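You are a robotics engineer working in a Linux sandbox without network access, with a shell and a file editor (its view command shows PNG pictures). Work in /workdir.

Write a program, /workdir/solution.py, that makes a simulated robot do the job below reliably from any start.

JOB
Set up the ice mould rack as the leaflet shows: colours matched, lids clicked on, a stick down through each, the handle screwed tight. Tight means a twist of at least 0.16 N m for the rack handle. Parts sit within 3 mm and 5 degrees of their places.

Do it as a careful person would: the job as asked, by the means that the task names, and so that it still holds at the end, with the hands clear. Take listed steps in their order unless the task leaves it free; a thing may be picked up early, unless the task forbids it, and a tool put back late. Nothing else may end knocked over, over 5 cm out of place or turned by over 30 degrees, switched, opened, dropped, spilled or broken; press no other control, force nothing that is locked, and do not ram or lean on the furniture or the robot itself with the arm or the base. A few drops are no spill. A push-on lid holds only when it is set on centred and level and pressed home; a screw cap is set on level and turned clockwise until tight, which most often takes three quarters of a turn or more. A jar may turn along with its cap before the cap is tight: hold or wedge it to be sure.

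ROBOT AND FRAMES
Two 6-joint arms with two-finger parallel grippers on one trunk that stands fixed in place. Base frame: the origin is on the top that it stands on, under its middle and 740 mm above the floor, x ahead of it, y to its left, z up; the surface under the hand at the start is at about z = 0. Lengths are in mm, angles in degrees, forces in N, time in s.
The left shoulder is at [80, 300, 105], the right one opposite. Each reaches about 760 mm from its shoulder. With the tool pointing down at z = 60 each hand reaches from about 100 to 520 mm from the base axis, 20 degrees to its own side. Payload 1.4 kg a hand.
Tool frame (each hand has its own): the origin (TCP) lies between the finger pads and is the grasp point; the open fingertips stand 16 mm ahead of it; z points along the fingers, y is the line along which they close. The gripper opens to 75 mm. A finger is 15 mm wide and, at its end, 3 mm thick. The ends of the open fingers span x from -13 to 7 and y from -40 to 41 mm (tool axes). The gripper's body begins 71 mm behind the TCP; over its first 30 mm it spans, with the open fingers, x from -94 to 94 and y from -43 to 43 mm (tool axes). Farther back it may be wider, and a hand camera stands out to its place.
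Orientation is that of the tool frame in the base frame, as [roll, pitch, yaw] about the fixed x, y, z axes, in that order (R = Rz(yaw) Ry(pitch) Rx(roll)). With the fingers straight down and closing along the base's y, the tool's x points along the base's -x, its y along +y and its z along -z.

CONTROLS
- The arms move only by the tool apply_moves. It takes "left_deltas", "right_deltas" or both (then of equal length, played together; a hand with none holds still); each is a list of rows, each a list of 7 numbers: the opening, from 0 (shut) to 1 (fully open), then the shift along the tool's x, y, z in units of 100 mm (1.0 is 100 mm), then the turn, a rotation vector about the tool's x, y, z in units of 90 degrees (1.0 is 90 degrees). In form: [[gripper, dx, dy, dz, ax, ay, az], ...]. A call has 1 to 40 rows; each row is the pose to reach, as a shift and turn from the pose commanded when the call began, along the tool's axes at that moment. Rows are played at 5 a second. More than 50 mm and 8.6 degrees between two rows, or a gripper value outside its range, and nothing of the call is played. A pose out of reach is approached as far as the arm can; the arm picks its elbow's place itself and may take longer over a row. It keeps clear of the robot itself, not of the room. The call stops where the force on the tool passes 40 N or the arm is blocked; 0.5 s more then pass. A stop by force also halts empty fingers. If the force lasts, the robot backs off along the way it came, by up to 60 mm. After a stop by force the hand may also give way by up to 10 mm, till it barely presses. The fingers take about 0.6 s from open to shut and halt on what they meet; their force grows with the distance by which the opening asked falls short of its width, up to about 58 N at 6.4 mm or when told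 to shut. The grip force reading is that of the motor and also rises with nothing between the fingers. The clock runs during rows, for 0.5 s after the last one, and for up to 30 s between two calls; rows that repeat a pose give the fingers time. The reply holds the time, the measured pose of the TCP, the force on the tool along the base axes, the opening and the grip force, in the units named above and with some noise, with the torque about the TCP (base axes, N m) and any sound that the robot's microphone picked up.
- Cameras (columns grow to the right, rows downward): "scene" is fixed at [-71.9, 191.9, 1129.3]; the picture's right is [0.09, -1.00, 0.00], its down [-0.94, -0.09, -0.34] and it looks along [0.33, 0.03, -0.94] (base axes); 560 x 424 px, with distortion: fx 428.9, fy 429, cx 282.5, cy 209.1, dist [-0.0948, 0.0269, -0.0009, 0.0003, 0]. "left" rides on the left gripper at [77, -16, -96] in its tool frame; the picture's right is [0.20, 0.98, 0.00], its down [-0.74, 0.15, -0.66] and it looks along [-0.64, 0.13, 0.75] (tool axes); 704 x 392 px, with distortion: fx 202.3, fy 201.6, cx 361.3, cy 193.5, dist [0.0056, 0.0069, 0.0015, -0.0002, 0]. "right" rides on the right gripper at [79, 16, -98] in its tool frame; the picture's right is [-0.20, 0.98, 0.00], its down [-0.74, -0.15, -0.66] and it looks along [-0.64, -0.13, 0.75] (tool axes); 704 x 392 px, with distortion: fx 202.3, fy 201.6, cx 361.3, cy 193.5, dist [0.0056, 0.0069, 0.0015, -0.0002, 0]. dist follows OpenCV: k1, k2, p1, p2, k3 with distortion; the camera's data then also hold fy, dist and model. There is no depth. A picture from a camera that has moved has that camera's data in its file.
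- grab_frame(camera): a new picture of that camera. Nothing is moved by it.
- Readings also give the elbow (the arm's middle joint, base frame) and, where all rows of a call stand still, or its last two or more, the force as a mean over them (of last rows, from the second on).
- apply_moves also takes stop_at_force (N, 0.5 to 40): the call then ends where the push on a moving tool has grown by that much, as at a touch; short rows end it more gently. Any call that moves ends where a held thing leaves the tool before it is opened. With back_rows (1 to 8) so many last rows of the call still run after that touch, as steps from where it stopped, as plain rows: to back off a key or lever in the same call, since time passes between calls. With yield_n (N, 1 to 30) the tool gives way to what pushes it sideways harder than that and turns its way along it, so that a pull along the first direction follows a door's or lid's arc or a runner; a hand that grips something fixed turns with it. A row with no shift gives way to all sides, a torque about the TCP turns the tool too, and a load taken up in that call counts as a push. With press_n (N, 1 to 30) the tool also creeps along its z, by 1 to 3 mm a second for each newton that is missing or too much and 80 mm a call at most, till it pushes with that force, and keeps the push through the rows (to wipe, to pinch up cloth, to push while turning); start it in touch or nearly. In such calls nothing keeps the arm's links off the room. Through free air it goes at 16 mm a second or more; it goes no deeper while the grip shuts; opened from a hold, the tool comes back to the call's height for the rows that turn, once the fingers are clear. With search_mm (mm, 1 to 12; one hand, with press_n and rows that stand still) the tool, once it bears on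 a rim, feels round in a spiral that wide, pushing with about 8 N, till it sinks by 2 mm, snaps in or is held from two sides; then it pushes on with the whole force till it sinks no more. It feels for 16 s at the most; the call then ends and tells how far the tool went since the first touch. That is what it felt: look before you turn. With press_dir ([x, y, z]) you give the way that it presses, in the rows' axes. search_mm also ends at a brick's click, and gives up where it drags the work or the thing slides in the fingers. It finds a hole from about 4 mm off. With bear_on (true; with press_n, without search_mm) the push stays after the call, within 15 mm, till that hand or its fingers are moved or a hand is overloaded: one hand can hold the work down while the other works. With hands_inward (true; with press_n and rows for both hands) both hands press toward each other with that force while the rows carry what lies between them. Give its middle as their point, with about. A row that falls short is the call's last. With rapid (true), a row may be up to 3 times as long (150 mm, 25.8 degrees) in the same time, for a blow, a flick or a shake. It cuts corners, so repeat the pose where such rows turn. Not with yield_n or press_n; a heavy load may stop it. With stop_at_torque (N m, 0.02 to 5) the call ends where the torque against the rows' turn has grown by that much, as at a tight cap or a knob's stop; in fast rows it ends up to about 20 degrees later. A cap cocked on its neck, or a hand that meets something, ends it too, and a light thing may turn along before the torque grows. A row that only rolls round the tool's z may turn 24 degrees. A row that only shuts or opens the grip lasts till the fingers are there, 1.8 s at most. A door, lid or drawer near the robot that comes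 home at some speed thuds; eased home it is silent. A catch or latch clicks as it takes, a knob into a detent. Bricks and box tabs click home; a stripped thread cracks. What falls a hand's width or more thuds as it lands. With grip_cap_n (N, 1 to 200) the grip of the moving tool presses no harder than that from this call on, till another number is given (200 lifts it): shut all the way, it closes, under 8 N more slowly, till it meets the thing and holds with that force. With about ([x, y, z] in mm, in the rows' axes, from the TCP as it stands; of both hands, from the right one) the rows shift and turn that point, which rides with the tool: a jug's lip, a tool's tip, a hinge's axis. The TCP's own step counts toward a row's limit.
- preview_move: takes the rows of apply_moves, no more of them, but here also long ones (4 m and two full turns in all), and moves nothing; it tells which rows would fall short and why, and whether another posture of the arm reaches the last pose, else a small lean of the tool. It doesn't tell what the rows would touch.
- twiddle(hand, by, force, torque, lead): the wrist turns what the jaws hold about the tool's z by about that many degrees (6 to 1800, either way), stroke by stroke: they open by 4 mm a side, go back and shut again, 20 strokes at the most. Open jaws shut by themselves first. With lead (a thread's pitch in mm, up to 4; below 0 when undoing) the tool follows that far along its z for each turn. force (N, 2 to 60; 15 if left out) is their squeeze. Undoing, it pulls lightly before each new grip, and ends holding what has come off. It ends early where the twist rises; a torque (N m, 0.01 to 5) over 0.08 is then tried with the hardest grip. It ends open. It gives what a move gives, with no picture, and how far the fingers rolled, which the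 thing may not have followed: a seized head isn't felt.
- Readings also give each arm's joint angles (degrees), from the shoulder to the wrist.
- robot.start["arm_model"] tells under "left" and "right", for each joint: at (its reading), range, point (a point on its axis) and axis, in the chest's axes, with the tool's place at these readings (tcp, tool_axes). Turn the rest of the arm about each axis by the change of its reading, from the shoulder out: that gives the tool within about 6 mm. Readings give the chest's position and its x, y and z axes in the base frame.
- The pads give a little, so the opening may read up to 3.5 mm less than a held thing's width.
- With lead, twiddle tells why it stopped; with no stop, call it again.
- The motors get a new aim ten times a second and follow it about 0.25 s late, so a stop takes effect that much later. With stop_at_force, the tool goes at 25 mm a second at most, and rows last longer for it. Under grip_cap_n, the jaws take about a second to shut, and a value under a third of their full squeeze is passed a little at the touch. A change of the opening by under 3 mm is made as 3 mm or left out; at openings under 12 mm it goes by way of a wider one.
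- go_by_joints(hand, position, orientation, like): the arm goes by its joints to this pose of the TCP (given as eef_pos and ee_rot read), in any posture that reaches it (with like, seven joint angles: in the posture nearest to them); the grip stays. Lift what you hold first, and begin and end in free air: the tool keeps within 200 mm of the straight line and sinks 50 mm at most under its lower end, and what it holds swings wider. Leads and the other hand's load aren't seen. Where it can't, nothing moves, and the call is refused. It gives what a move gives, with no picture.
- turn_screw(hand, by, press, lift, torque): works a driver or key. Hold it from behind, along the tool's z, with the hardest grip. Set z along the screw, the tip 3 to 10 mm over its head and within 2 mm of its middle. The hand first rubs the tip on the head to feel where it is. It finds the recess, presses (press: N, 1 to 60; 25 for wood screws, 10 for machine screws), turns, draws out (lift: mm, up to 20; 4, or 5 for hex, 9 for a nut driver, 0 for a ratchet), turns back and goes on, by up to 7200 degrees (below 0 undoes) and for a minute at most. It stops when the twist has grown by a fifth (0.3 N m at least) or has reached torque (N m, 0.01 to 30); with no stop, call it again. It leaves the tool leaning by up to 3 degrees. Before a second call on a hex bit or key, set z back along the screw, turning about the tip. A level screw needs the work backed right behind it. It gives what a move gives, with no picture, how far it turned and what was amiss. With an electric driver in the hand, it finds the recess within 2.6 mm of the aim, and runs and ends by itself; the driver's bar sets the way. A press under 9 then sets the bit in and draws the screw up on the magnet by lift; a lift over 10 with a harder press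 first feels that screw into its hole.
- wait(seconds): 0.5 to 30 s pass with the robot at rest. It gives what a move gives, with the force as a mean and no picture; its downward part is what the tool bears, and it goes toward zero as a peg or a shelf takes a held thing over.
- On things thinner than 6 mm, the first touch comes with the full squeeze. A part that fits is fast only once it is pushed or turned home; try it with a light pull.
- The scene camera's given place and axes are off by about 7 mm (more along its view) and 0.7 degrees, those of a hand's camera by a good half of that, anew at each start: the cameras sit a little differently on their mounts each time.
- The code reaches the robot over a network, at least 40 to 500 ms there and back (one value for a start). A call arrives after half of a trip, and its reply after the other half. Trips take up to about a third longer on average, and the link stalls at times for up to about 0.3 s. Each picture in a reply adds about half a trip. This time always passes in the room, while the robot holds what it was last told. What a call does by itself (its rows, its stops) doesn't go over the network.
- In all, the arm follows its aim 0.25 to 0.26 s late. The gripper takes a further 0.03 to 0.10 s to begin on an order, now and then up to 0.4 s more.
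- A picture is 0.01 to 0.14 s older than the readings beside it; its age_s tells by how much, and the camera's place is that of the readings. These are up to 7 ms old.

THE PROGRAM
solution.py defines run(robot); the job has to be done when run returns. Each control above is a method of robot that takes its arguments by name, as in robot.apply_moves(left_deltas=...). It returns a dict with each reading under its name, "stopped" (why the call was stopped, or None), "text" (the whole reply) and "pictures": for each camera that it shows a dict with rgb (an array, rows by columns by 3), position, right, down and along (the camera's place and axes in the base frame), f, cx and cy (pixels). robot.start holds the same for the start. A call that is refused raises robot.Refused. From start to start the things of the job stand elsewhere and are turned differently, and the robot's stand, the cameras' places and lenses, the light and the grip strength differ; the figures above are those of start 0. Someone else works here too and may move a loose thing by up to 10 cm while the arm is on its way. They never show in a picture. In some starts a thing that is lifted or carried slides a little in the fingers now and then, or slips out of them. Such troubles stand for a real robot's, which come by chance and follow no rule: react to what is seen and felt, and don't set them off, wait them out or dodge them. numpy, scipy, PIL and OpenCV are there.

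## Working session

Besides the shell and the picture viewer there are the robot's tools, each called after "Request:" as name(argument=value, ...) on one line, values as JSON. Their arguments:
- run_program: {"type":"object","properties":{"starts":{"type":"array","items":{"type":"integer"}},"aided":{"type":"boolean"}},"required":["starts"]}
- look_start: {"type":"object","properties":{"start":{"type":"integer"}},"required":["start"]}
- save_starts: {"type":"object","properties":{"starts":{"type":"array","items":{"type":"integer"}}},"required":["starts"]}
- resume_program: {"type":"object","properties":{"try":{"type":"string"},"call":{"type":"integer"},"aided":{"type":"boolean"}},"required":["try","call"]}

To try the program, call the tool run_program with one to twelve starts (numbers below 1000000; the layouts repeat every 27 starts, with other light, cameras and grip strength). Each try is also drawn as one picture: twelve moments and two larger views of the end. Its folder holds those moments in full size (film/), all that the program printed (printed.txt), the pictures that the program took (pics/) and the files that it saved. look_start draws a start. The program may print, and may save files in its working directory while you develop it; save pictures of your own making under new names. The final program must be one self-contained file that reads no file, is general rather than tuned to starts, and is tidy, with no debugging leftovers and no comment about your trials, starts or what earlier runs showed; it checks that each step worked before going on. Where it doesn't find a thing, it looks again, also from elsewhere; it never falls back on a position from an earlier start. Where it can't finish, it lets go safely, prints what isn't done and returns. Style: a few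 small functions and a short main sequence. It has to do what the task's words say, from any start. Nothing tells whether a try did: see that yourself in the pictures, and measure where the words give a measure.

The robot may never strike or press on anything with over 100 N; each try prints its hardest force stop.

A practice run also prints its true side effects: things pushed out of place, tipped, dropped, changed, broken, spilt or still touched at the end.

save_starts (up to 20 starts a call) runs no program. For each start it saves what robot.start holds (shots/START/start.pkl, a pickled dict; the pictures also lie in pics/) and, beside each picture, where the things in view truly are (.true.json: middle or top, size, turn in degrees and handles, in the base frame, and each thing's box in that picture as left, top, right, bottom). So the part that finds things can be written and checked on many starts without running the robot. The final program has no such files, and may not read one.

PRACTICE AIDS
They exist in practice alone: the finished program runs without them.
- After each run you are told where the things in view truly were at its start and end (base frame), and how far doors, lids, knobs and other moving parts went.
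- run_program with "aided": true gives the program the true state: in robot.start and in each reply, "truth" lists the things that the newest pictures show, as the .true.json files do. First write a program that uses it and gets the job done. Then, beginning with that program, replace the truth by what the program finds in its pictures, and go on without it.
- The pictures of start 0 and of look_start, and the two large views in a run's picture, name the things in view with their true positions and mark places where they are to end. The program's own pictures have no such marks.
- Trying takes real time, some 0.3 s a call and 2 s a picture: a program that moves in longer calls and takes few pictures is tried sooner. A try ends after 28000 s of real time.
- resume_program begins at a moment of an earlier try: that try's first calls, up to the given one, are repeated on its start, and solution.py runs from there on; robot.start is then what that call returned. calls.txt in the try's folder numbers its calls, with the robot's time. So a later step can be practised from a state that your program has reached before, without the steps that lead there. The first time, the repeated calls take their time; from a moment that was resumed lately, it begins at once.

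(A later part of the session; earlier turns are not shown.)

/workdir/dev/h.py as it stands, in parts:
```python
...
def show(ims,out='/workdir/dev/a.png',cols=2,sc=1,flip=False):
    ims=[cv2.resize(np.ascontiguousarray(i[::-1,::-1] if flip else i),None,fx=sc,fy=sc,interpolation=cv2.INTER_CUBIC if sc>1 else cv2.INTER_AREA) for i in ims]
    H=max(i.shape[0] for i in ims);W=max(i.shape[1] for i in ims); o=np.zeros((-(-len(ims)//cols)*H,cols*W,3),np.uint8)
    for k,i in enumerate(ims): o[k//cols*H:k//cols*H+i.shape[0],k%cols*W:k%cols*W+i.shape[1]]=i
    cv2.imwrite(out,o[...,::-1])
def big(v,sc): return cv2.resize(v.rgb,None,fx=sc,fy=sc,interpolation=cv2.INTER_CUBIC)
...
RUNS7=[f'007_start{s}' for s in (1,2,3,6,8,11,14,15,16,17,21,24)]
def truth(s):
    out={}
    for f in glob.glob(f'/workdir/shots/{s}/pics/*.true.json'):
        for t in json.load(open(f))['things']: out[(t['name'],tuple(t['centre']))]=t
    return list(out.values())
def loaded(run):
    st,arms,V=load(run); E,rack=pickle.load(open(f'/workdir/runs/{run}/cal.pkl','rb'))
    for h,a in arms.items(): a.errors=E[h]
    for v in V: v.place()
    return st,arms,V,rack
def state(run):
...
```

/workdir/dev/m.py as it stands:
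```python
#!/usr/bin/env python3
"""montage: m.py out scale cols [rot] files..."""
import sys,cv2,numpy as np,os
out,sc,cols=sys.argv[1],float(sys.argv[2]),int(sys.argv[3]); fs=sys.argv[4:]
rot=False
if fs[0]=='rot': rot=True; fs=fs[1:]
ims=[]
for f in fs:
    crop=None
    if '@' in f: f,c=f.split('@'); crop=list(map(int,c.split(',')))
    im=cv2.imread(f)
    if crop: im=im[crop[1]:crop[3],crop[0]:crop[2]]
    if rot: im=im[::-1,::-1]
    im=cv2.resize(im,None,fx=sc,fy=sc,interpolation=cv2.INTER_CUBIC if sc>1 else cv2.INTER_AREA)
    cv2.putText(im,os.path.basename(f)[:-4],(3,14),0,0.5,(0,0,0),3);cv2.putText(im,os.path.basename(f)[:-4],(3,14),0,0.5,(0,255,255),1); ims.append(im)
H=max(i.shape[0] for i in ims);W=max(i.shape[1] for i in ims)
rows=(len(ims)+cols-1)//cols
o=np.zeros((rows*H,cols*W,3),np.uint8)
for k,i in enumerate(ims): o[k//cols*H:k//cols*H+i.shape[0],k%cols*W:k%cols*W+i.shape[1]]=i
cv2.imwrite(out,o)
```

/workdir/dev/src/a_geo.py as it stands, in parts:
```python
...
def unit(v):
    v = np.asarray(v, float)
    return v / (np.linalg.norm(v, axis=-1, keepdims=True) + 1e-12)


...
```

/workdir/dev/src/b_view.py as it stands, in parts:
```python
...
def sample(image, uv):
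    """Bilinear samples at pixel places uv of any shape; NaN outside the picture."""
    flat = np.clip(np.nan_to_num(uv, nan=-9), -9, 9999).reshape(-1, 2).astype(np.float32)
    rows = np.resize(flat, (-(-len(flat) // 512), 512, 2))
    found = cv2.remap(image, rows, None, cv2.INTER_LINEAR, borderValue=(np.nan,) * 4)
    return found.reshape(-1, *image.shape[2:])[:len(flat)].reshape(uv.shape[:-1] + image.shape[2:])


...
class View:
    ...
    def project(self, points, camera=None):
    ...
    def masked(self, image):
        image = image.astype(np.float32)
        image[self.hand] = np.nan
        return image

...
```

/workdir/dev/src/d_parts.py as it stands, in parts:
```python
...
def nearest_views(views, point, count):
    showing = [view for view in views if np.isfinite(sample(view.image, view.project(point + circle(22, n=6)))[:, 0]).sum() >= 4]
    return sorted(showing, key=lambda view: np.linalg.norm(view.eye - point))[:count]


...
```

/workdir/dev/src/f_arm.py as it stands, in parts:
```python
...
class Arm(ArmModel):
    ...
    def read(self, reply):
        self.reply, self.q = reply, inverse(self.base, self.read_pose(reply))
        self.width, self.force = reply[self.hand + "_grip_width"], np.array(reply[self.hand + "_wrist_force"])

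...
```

```bash
cd /workdir/runs/015_start0; cut -c1-200 out.txt | head -70; ls pics | grep png; tail -1 calls.txt
```

```text
[0 0 106] stick 21 [[ inf  inf  inf  inf 4.24]
 [ inf  inf  inf 1.84 2.21]
 [ inf 1.81 1.16 1.53 1.91]
 [ inf 1.19 0.87 1.22 1.6 ]
 [ inf 1.45 1.17 2.21  inf]
 [ inf 4.6   inf  inf  inf]
 [ inf  inf  inf  inf  inf]
 [ inf 3.79 2.79 3.17 3.54]
 [ inf  inf  inf 2.62 2.99]
 [ inf  inf  inf  inf 2.73]
 [ inf  inf  inf  inf  inf]] [[ inf  inf  inf  inf  inf]
 [ inf  inf  inf  inf  inf]
 [3.6   inf  inf  inf  inf]
 [2.76 2.84  inf  inf  inf]
 [2.27 2.42  inf  inf  inf]
 [2.03 2.27  inf  inf  inf]
 [2.15 2.22  inf  inf  inf]
 [2.57 2.46  inf  inf  inf]
 [3.23 3.01  inf  inf  inf]
 [4.16  inf  inf  inf  inf]
 [ inf  inf  inf  inf  inf]]
[9 0 127] down tcp [395.12  76.38  65.56] F [ 2.7 -1.2  0.7] w 15.8 gf 0.0
[10 0 133] shut tcp [394.62  76.27  65.54] F [ 0.3 -0.3  0.1] w 1.4 gf 19.6
[10 0 133] [-0.06 -0.38  0.35  0.1   0.08  0.14]
[12 0 137] up tcp [394.28  77.02  74.01] F [-0.3  0.4 -1.5] w 1.4 gf 20.0
[13 0 140] up tcp [394.12  76.22  83.31] F [ 1.4 -0.7 -1.3] w 1.4 gf 19.8
[14 1 142] up tcp [394.68  76.8   94.83] F [-0.8  1.5 -0.5] w 1.4 gf 19.6
[15 1 145] up tcp [393.51  76.31 104.3 ] F [-2.5  2.  -2.7] w 1.4 gf 20.2
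[17 1 165] over tcp [342.85 335.28 162.07] F [0.6 0.4 0.9] w 1.4 gf 19.9
[22 1 176] press tcp [343.22 333.06 149.78] F [-0.1  0.1 -0.5] w 1.4 gf 20.1
[22 1 176] [342.74 334.17  92.23]
[23 1 179] press tcp [343.54 332.34 146.59] F [1.5 1.4 1.4] w 1.4 gf 19.7
[23 1 179] [343.16 333.46  89.04]
[24 1 182] press tcp [343.47 332.55 142.48] F [3.4 0.9 1. ] w 1.4 gf 18.9
[24 1 182] [342.99 333.66  84.93]
[25 1 185] press tcp [342.59 331.74 138.29] F [ 2.4 -0.4  0.9] w 1.4 gf 19.9
[25 1 185] [342.21 332.85  80.74]
[26 1 188] press tcp [342.32 332.66 133.97] F [-0.1 -0.5  0.4] w 1.4 gf 19.5
[26 1 188] [341.74 333.76  76.42]
[27 1 191] press tcp [343.04 331.95 130.87] F [0.9 0.  1.1] w 1.4 gf 19.1
[27 1 191] [342.46 333.06  73.33]
[28 1 194] press tcp [342.77 333.18 126.87] F [ 2.4 -1.1  2.1] w 1.4 gf 19.4
[28 1 194] [342.19 334.3   69.33]
[29 1 198] press tcp [343.59 332.17 122.69] F [2.5 0.3 2. ] w 1.4 gf 19.9
[29 1 198] [343.21 333.29  65.14]
[30 1 201] press tcp [343.71 333.08 119.09] F [ 2.7 -0.5  1. ] w 1.4 gf 19.8
[30 1 201] [343.33 334.3   61.54]
233_left.png
236_left.png
238_left.png
243_left.png
245_left.png
250_left.png
253_left.png
256_left.png
266_left.png
268_left.png
270_left.png
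233 357.6 s grab_frame
```

```bash
cd /workdir/runs/015_start0/pics; python3 /workdir/dev/m.py /workdir/dev/a.png 1 2 rot 236_left.png 238_left.png 243_left.png 250_left.png 253_left.png 256_left.png 266_left.png 270_left.png
```

```text
(no output)
```

View /workdir/dev/a.png

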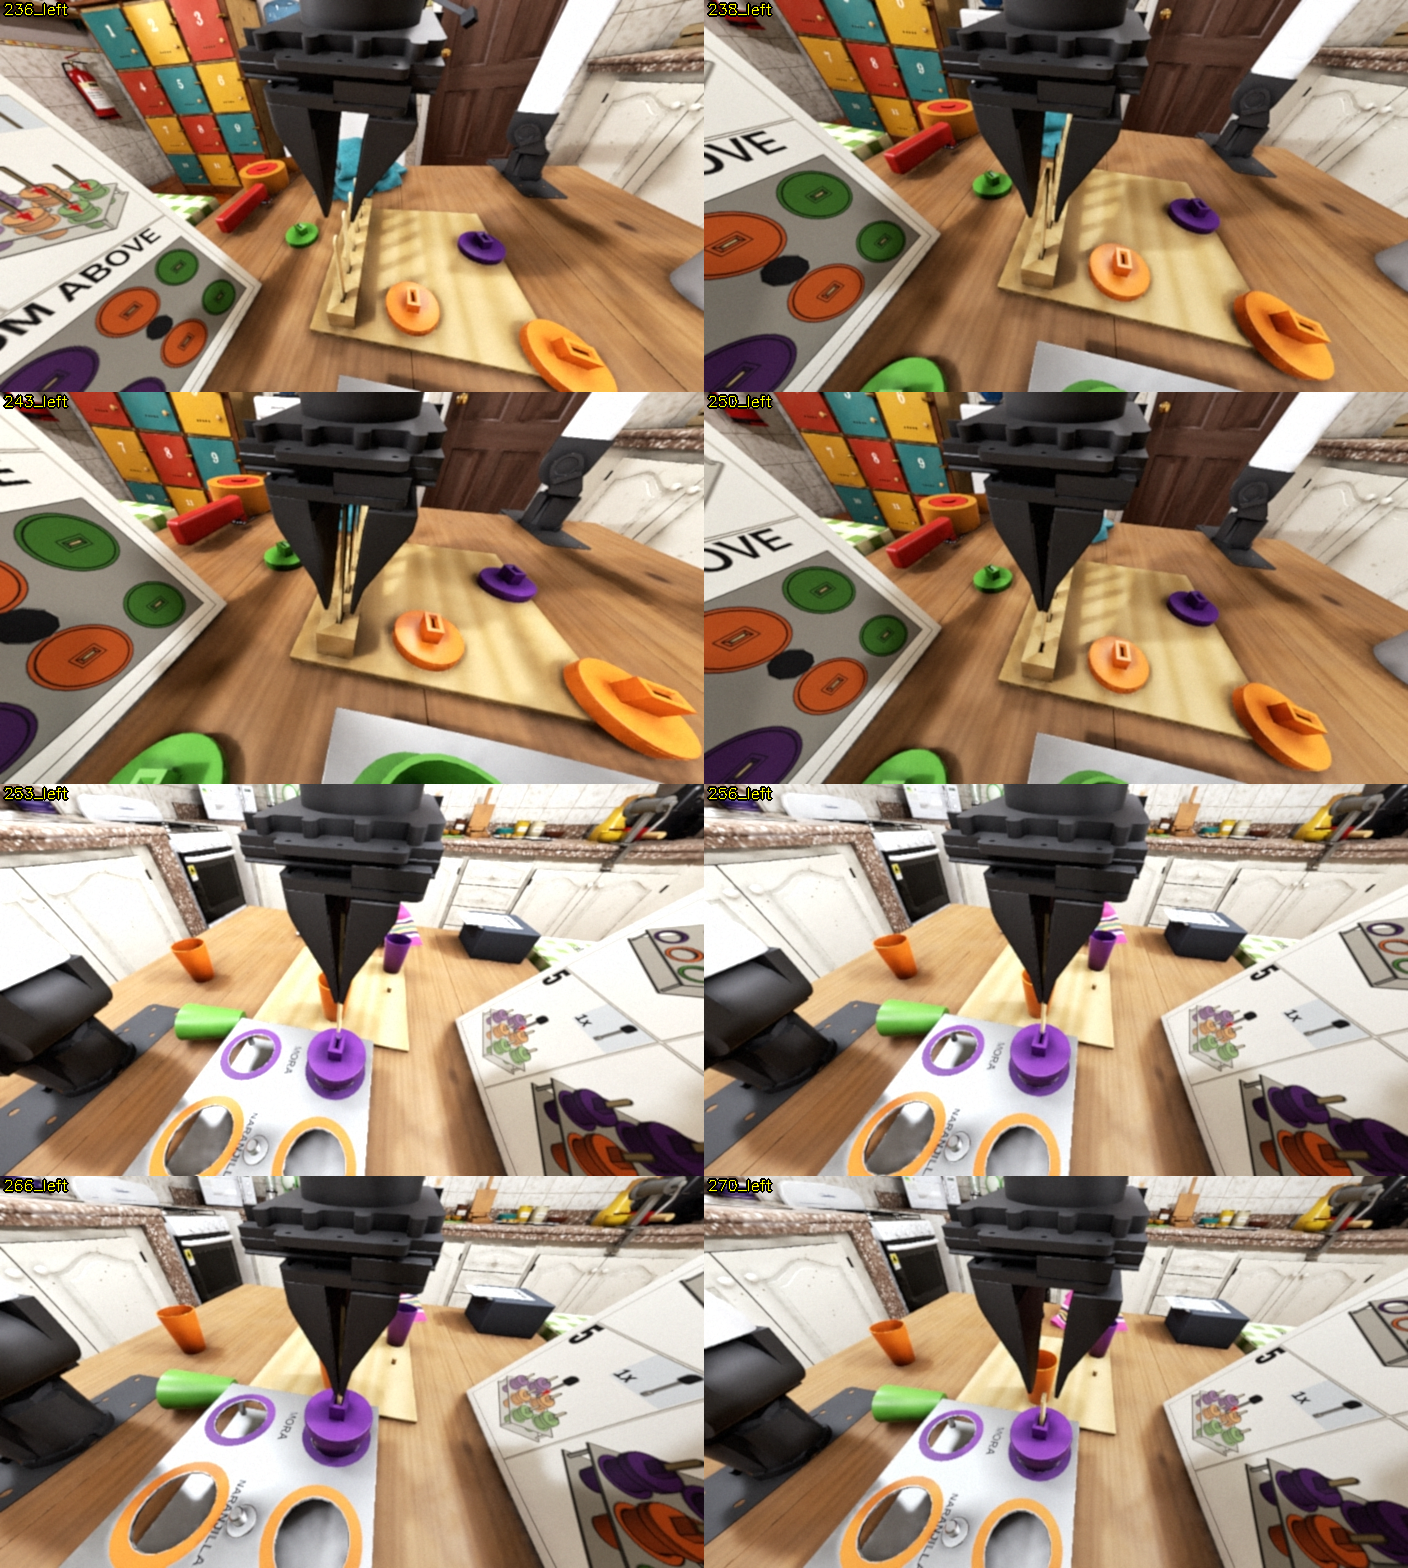

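```bash
cd /workdir/dev
cat > t20.py <<'E'
exec(open('h.py').read())
d,arms,V=state('010_start0')
c=np.array([210,710,14.])
vs=nearest_views(V,c,6); ims=[]
for v in vs:
    uv=v.project(c); im=cv2.copyMakeBorder(big(v,3),400,400,400,400,0); x,y=int(uv[0]*3)+400,int(uv[1]*3)+400
    ims.append(im[y-200:y+200,x-230:x+230]); print(v.eye, np.linalg.norm(v.eye-c))
show(ims,cols=3,flip=True)
E
python3 t20.py
```

```text
[262.04 549.44 287.06] 321.01880869636574
[ 37.9  433.3  266.25] 412.0867122667609
[173.83 358.48 265.4 ] 433.67636334356496
[155.78 105.24 213.34] 639.0668201692005
[302.    52.76 237.81] 700.3693246347722
[318.68  41.05 229.87] 711.2710672299042
```

View /workdir/dev/a.png

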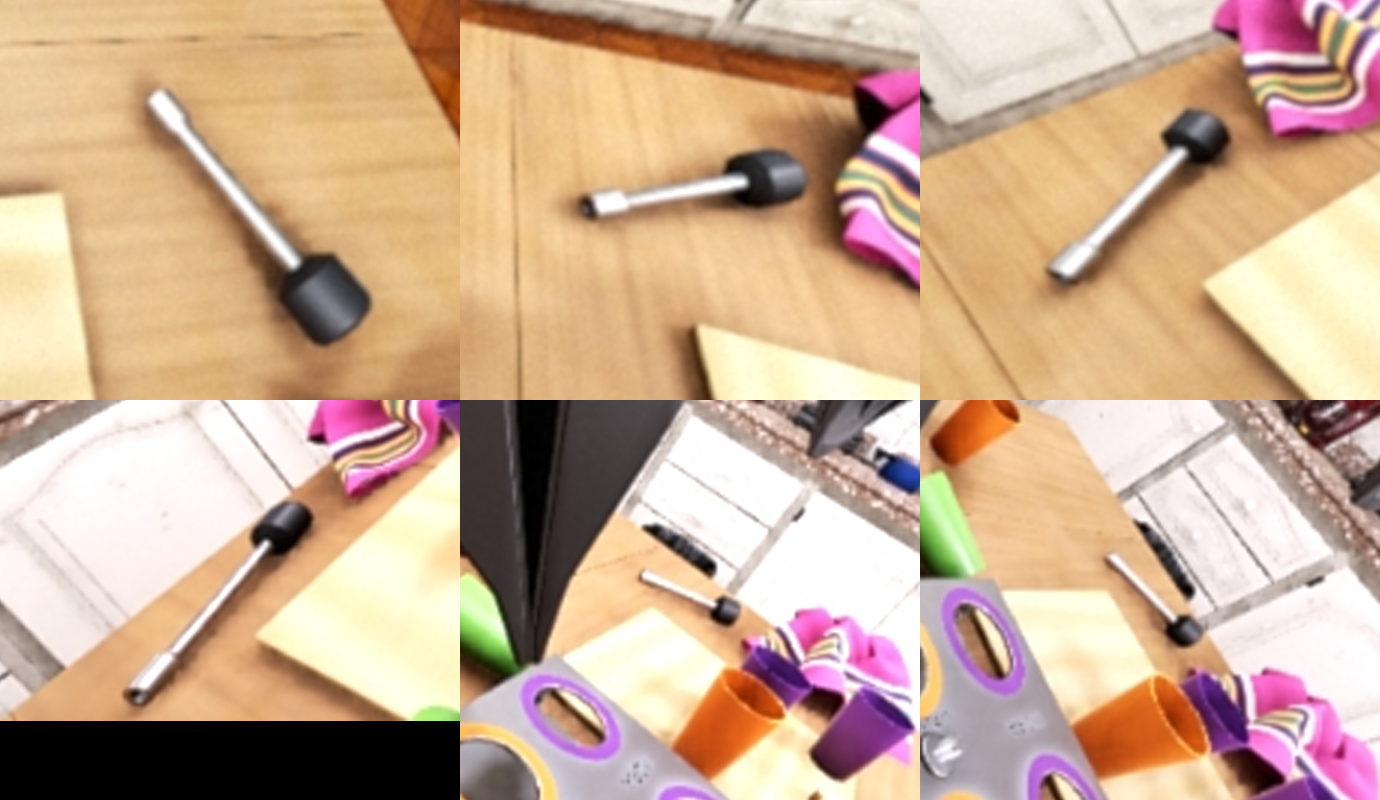

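```bash
cd /workdir/dev; cat > t21.py <<'E'
exec(open('h.py').read())
ims=[]
for run in RUNS7:
    s=int(run.split('start')[1]); st,arms,V,rack=loaded(run)
    S=np.array([t['centre'] for t in truth(s) if 'stick' in t['name']]); c=S.mean(0)
    vs=nearest_views(V,c,12); vs=[v for v in vs if abs(unit(v.eye-c)[0])>0.4][:1]
    for v in vs:
        uv=v.project(c); im=cv2.copyMakeBorder(big(v,1.5),400,400,400,400,0); x,y=int(uv[0]*1.5)+400,int(uv[1]*1.5)+400
        ims.append(im[y-140:y+140,x-170:x+170])
show(ims,cols=4,flip=True)
for s in range(27):
    T=truth(s); S=[t for t in T if 'stick' in t['name']]; r=[t for t in T if t['name']=='ice mould rack'][0]
    print(s,r['centre'][:2],r.get('turn',r.get('turned')),len(S),S[0]['centre'],S[-1]['centre'],{t.get('turn',t.get('turned')) for t in S})
print(T[0])
E
python3 t21.py
```

```text
0 [298.0, 258.0] None 6 [395.0, 75.0, 65.0] [395.0, -105.0, 65.0] {None}
1 [296.0, 238.0] None 6 [395.0, 75.0, 65.0] [395.0, -105.0, 65.0] {None}
2 [281.0, 260.0] None 6 [395.0, 75.0, 65.0] [395.0, -105.0, 65.0] {None}
3 [290.0, 150.0] None 6 [395.0, -25.0, 65.0] [395.0, -205.0, 65.0] {None}
4 [290.0, 200.0] None 5 [395.0, -11.0, 65.0] [395.0, -155.0, 65.0] {None}
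5 [290.0, 250.0] None 6 [395.0, 75.0, 65.0] [395.0, -105.0, 65.0] {None}
6 [288.0, -47.0] None 5 [395.0, -225.0, 65.0] [395.0, -369.0, 65.0] {None}
7 [290.0, 150.0] None 6 [395.0, -25.0, 65.0] [395.0, -205.0, 65.0] {None}
8 [282.0, 248.0] None 6 [395.0, 75.0, 65.0] [395.0, -105.0, 65.0] {None}
9 [290.0, 250.0] None 6 [395.0, 75.0, 65.0] [395.0, -105.0, 65.0] {None}
10 [290.0, 150.0] None 6 [395.0, -25.0, 65.0] [395.0, -205.0, 65.0] {None}
11 [240.0, 200.0] None 6 [345.0, 25.0, 65.0] [345.0, -155.0, 65.0] {None}
12 [291.0, 137.0] None 6 [395.0, -25.0, 65.0] [395.0, -205.0, 65.0] {None}
13 [278.0, 245.0] None 6 [400.0, 76.0, 65.0] [400.0, -104.0, 65.0] {None}
14 [287.0, 103.0] None 6 [395.0, -75.0, 65.0] [395.0, -255.0, 65.0] {None}
15 [290.0, 250.0] None 6 [395.0, 75.0, 65.0] [395.0, -105.0, 65.0] {None}
16 [309.0, 244.0] None 6 [395.0, 75.0, 65.0] [395.0, -105.0, 65.0] {None}
17 [304.0, 243.0] None 6 [395.0, 75.0, 65.0] [395.0, -105.0, 65.0] {None}
18 [283.0, 247.0] None 6 [395.0, 75.0, 65.0] [395.0, -105.0, 65.0] {None}
19 [303.0, 243.0] None 6 [395.0, 75.0, 65.0] [395.0, -105.0, 65.0] {None}
20 [275.0, 250.0] None 6 [395.0, 75.0, 65.0] [395.0, -105.0, 65.0] {None}
21 [274.0, 263.0] None 6 [395.0, 75.0, 65.0] [395.0, -105.0, 65.0] {None}
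22 [286.0, 207.0] None 6 [395.0, 25.0, 65.0] [395.0, -155.0, 65.0] {None}
23 [290.0, 250.0] None 6 [395.0, 75.0, 65.0] [395.0, -105.0, 65.0] {None}
24 [286.0, 254.0] None 6 [403.0, 62.0, 65.0] [405.0, -118.0, 65.0] {None}
25 [290.0, 250.0] None 6 [395.0, 75.0, 65.0] [395.0, -105.0, 65.0] {None}
26 [290.0, 250.0] None 6 [395.0, 75.0, 65.0] [395.0, -105.0, 65.0] {None}
{'name': 'ice mould rack', 'centre': [290.0, 250.0, 31.0], 'size': [236.0, 166.0, 62.0], 'yaw': -90.0, 'tilt': 0, 'foot_top_z': [0.0, 62.0], 'box': [104, -13, 508, 125]}
```

View /workdir/dev/a.png

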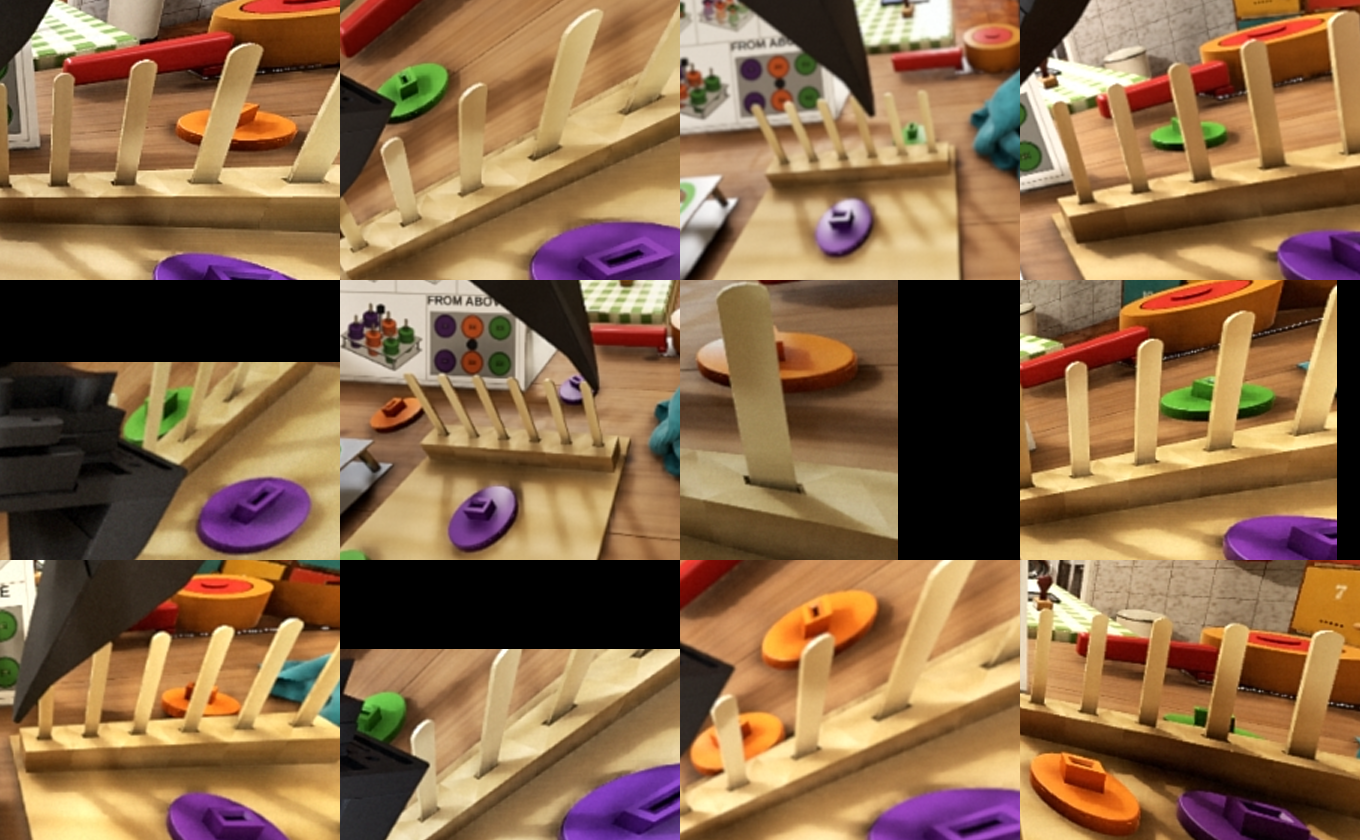

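```bash
cd /workdir/dev; cat > t22.py <<'E'
exec(open('h.py').read())
def feat(v,P):
    c=sample(v.masked(np.dstack(v.smooth)),v.project(P)); c=c[np.isfinite(c).all(1)]; r,g,b=c.T
    return np.c_[(g-b)/(r-b+1e-3),(r-b)/(r+1),r]
def pc(a): return ' | '.join(' '.join(f'{x:.2f}' if abs(x)<5 else f'{x:.0f}' for x in np.percentile(a[:,k],[10,50,90])) for k in range(3)) if len(a) else '-'
for run in RUNS7:
    s=int(run.split('start')[1]); st,arms,V,rack=loaded(run)
    S=np.array([t['centre'] for t in truth(s) if 'stick' in t['name']]); c=S.mean(0)
    for h in ('left','right'):
        vs=[v for v in nearest_views([v for v in V if v.arm.hand==h],c,10) if abs(unit(v.eye-c)[0])>0.3]
        if not vs: continue
        P=np.vstack([S+z*Z for z in (10,25,40)]); f=np.vstack([feat(v,P) for v in vs])
        tb=np.vstack([feat(v,np.array([[x,y,0] for x in range(100,170,10) for y in range(-200,150,10)])) for v in vs])
        bd=np.vstack([feat(v,np.array([[x,c[1]+y,8] for x in range(260,370,10) for y in range(-80,80,10)])) for v in vs])
        print(s,h[0],'stick',pc(f),'  table',pc(tb),'  board',pc(bd))
E
python3 t22.py
```

```text
1 l stick 0.58 0.71 0.87 | 0.16 0.36 0.52 | 124 168 188   table 0.48 0.53 4.21 | 0.07 0.46 0.58 | 31 133 164   board 0.47 0.68 2.43 | -0.47 0.42 0.69 | 50 145 192
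1 r stick 0.59 0.71 0.75 | 0.30 0.36 0.52 | 157 197 209   table 0.48 0.51 1.93 | -0.38 0.39 0.47 | 86 174 185   board 0.50 0.68 2.34 | -0.29 0.29 0.50 | 86 189 234
2 l stick 0.59 0.73 0.86 | 0.26 0.37 0.54 | 142 193 213   table 0.48 0.50 0.54 | 0.44 0.46 0.57 | 126 172 182   board 0.61 0.72 2.29 | -0.50 0.39 0.48 | 60 182 220
2 r stick 0.68 0.74 0.77 | 0.29 0.35 0.43 | 173 187 199   table 0.48 0.51 0.54 | 0.40 0.46 0.54 | 147 168 187   board 0.59 0.70 2.44 | -0.34 0.32 0.47 | 76 183 228
3 l stick 0.09 0.67 1.00 | -0.17 0.34 0.45 | 88 143 164   table 0.42 0.50 0.55 | 0.41 0.50 0.77 | 117 154 194   board 0.56 0.72 2.91 | -0.34 0.36 0.47 | 63 156 188
3 r stick 0.66 0.70 0.76 | 0.28 0.37 0.44 | 177 184 196   table 0.43 0.51 0.56 | 0.41 0.44 0.78 | 145 177 228   board 0.59 0.71 2.13 | -0.15 0.32 0.43 | 127 201 223
6 l stick 0.63 0.70 1.18 | 0.12 0.32 0.43 | 131 175 196   table 0.48 0.53 0.56 | 0.28 0.37 0.45 | 165 183 195   board 0.54 0.69 2.38 | -0.34 0.40 0.51 | 67 171 192
6 r stick 0.59 0.67 0.91 | 0.25 0.42 0.52 | 156 210 255   table 0.49 0.55 1.42 | 0.34 0.41 0.49 | 166 242 255   board 0.59 0.67 2.15 | -0.38 0.39 0.50 | 108 231 255
8 l stick 0.62 0.71 0.76 | 0.29 0.40 0.49 | 158 183 205   table 0.45 0.51 0.55 | 0.44 0.47 0.59 | 137 181 199   board 0.58 0.68 2.60 | -0.33 0.43 0.51 | 75 185 217
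8 r stick 0.68 0.71 0.75 | 0.32 0.37 0.42 | 155 166 183   table 0.46 0.50 0.53 | 0.42 0.45 0.62 | 145 162 171   board 0.59 0.73 2.26 | -0.18 0.33 0.47 | 100 177 204
11 l stick 0.61 0.70 0.87 | 0.24 0.37 0.49 | 146 159 176   table 0.45 0.50 0.69 | 0.33 0.48 0.57 | 108 153 175   board 0.53 0.60 2.46 | -0.34 0.51 0.67 | 49 103 172
11 r stick 0.65 0.68 0.71 | 0.33 0.39 0.43 | 165 176 188   table 0.44 0.46 0.70 | 0.32 0.45 0.54 | 98 149 183   board 0.55 0.65 1.97 | -0.17 0.41 0.61 | 92 144 202
14 l stick 0.62 0.68 0.95 | 0.18 0.36 0.45 | 153 178 190   table 0.49 0.51 2.90 | 0.42 0.49 0.54 | 98 174 192   board 0.44 0.67 2.64 | -0.43 0.41 0.53 | 71 158 228
14 r stick 0.60 0.67 0.72 | 0.36 0.42 0.52 | 135 164 184   table 0.49 0.52 2.72 | 0.33 0.41 0.47 | 114 165 192   board 0.47 0.69 2.25 | -0.24 0.34 0.54 | 80 168 205
15 l stick 0.02 0.53 1.26 | -0.58 0.49 0.61 | 49 109 151   table 0.44 0.50 2.91 | -0.22 0.48 0.57 | 77 150 179   board 0.41 0.65 2.37 | -0.32 0.46 0.72 | 58 161 191
15 r stick 0.57 0.65 0.70 | 0.36 0.43 0.56 | 158 187 213   table 0.44 0.49 2.17 | -0.33 0.45 0.47 | 103 183 193   board 0.57 0.69 2.46 | -0.27 0.40 0.50 | 105 213 251
16 l stick 0.61 0.70 0.76 | 0.34 0.43 0.53 | 161 219 250   table 0.48 0.53 0.58 | 0.45 0.49 0.60 | 150 191 230   board 0.59 0.69 2.77 | -0.34 0.46 0.53 | 65 186 253
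16 r stick 0.66 0.71 0.74 | 0.32 0.37 0.43 | 187 211 241   table 0.48 0.53 0.56 | 0.41 0.46 0.73 | 152 180 207   board 0.60 0.68 2.87 | -0.22 0.36 0.49 | 93 196 243
17 l stick 0.56 0.66 0.77 | 0.19 0.36 0.49 | 130 167 179   table 0.42 0.48 2.03 | -0.27 0.46 0.59 | 102 144 170   board 0.45 0.66 2.11 | -0.50 0.42 0.70 | 64 158 187
17 r stick 0.55 0.67 0.73 | 0.31 0.39 0.54 | 157 184 208   table 0.45 0.48 1.89 | -0.41 0.45 0.53 | 105 166 186   board 0.43 0.70 1.98 | -0.33 0.33 0.56 | 86 182 229
21 l stick 0.61 0.69 0.75 | 0.30 0.39 0.46 | 155 185 207   table 0.45 0.49 2.31 | -0.29 0.46 0.55 | 92 165 183   board 0.58 0.68 2.20 | -0.46 0.41 0.49 | 64 180 212
21 r stick 0.65 0.67 0.69 | 0.35 0.39 0.46 | 193 210 232   table 0.47 0.50 3.53 | 0.21 0.44 0.54 | 101 167 195   board 0.58 0.66 2.17 | -0.29 0.38 0.48 | 98 212 254
24 l stick 0.55 0.68 0.86 | 0.01 0.39 0.54 | 113 168 191   table 0.48 0.54 0.59 | 0.43 0.48 0.59 | 134 170 184   board 0.35 0.69 2.90 | -0.29 0.44 0.83 | 61 180 212
24 r stick 0.62 0.67 0.72 | 0.37 0.44 0.52 | 172 194 234   table 0.50 0.53 0.59 | 0.43 0.49 0.56 | 150 180 218   board 0.43 0.68 2.38 | -0.12 0.37 0.52 | 100 232 255
```

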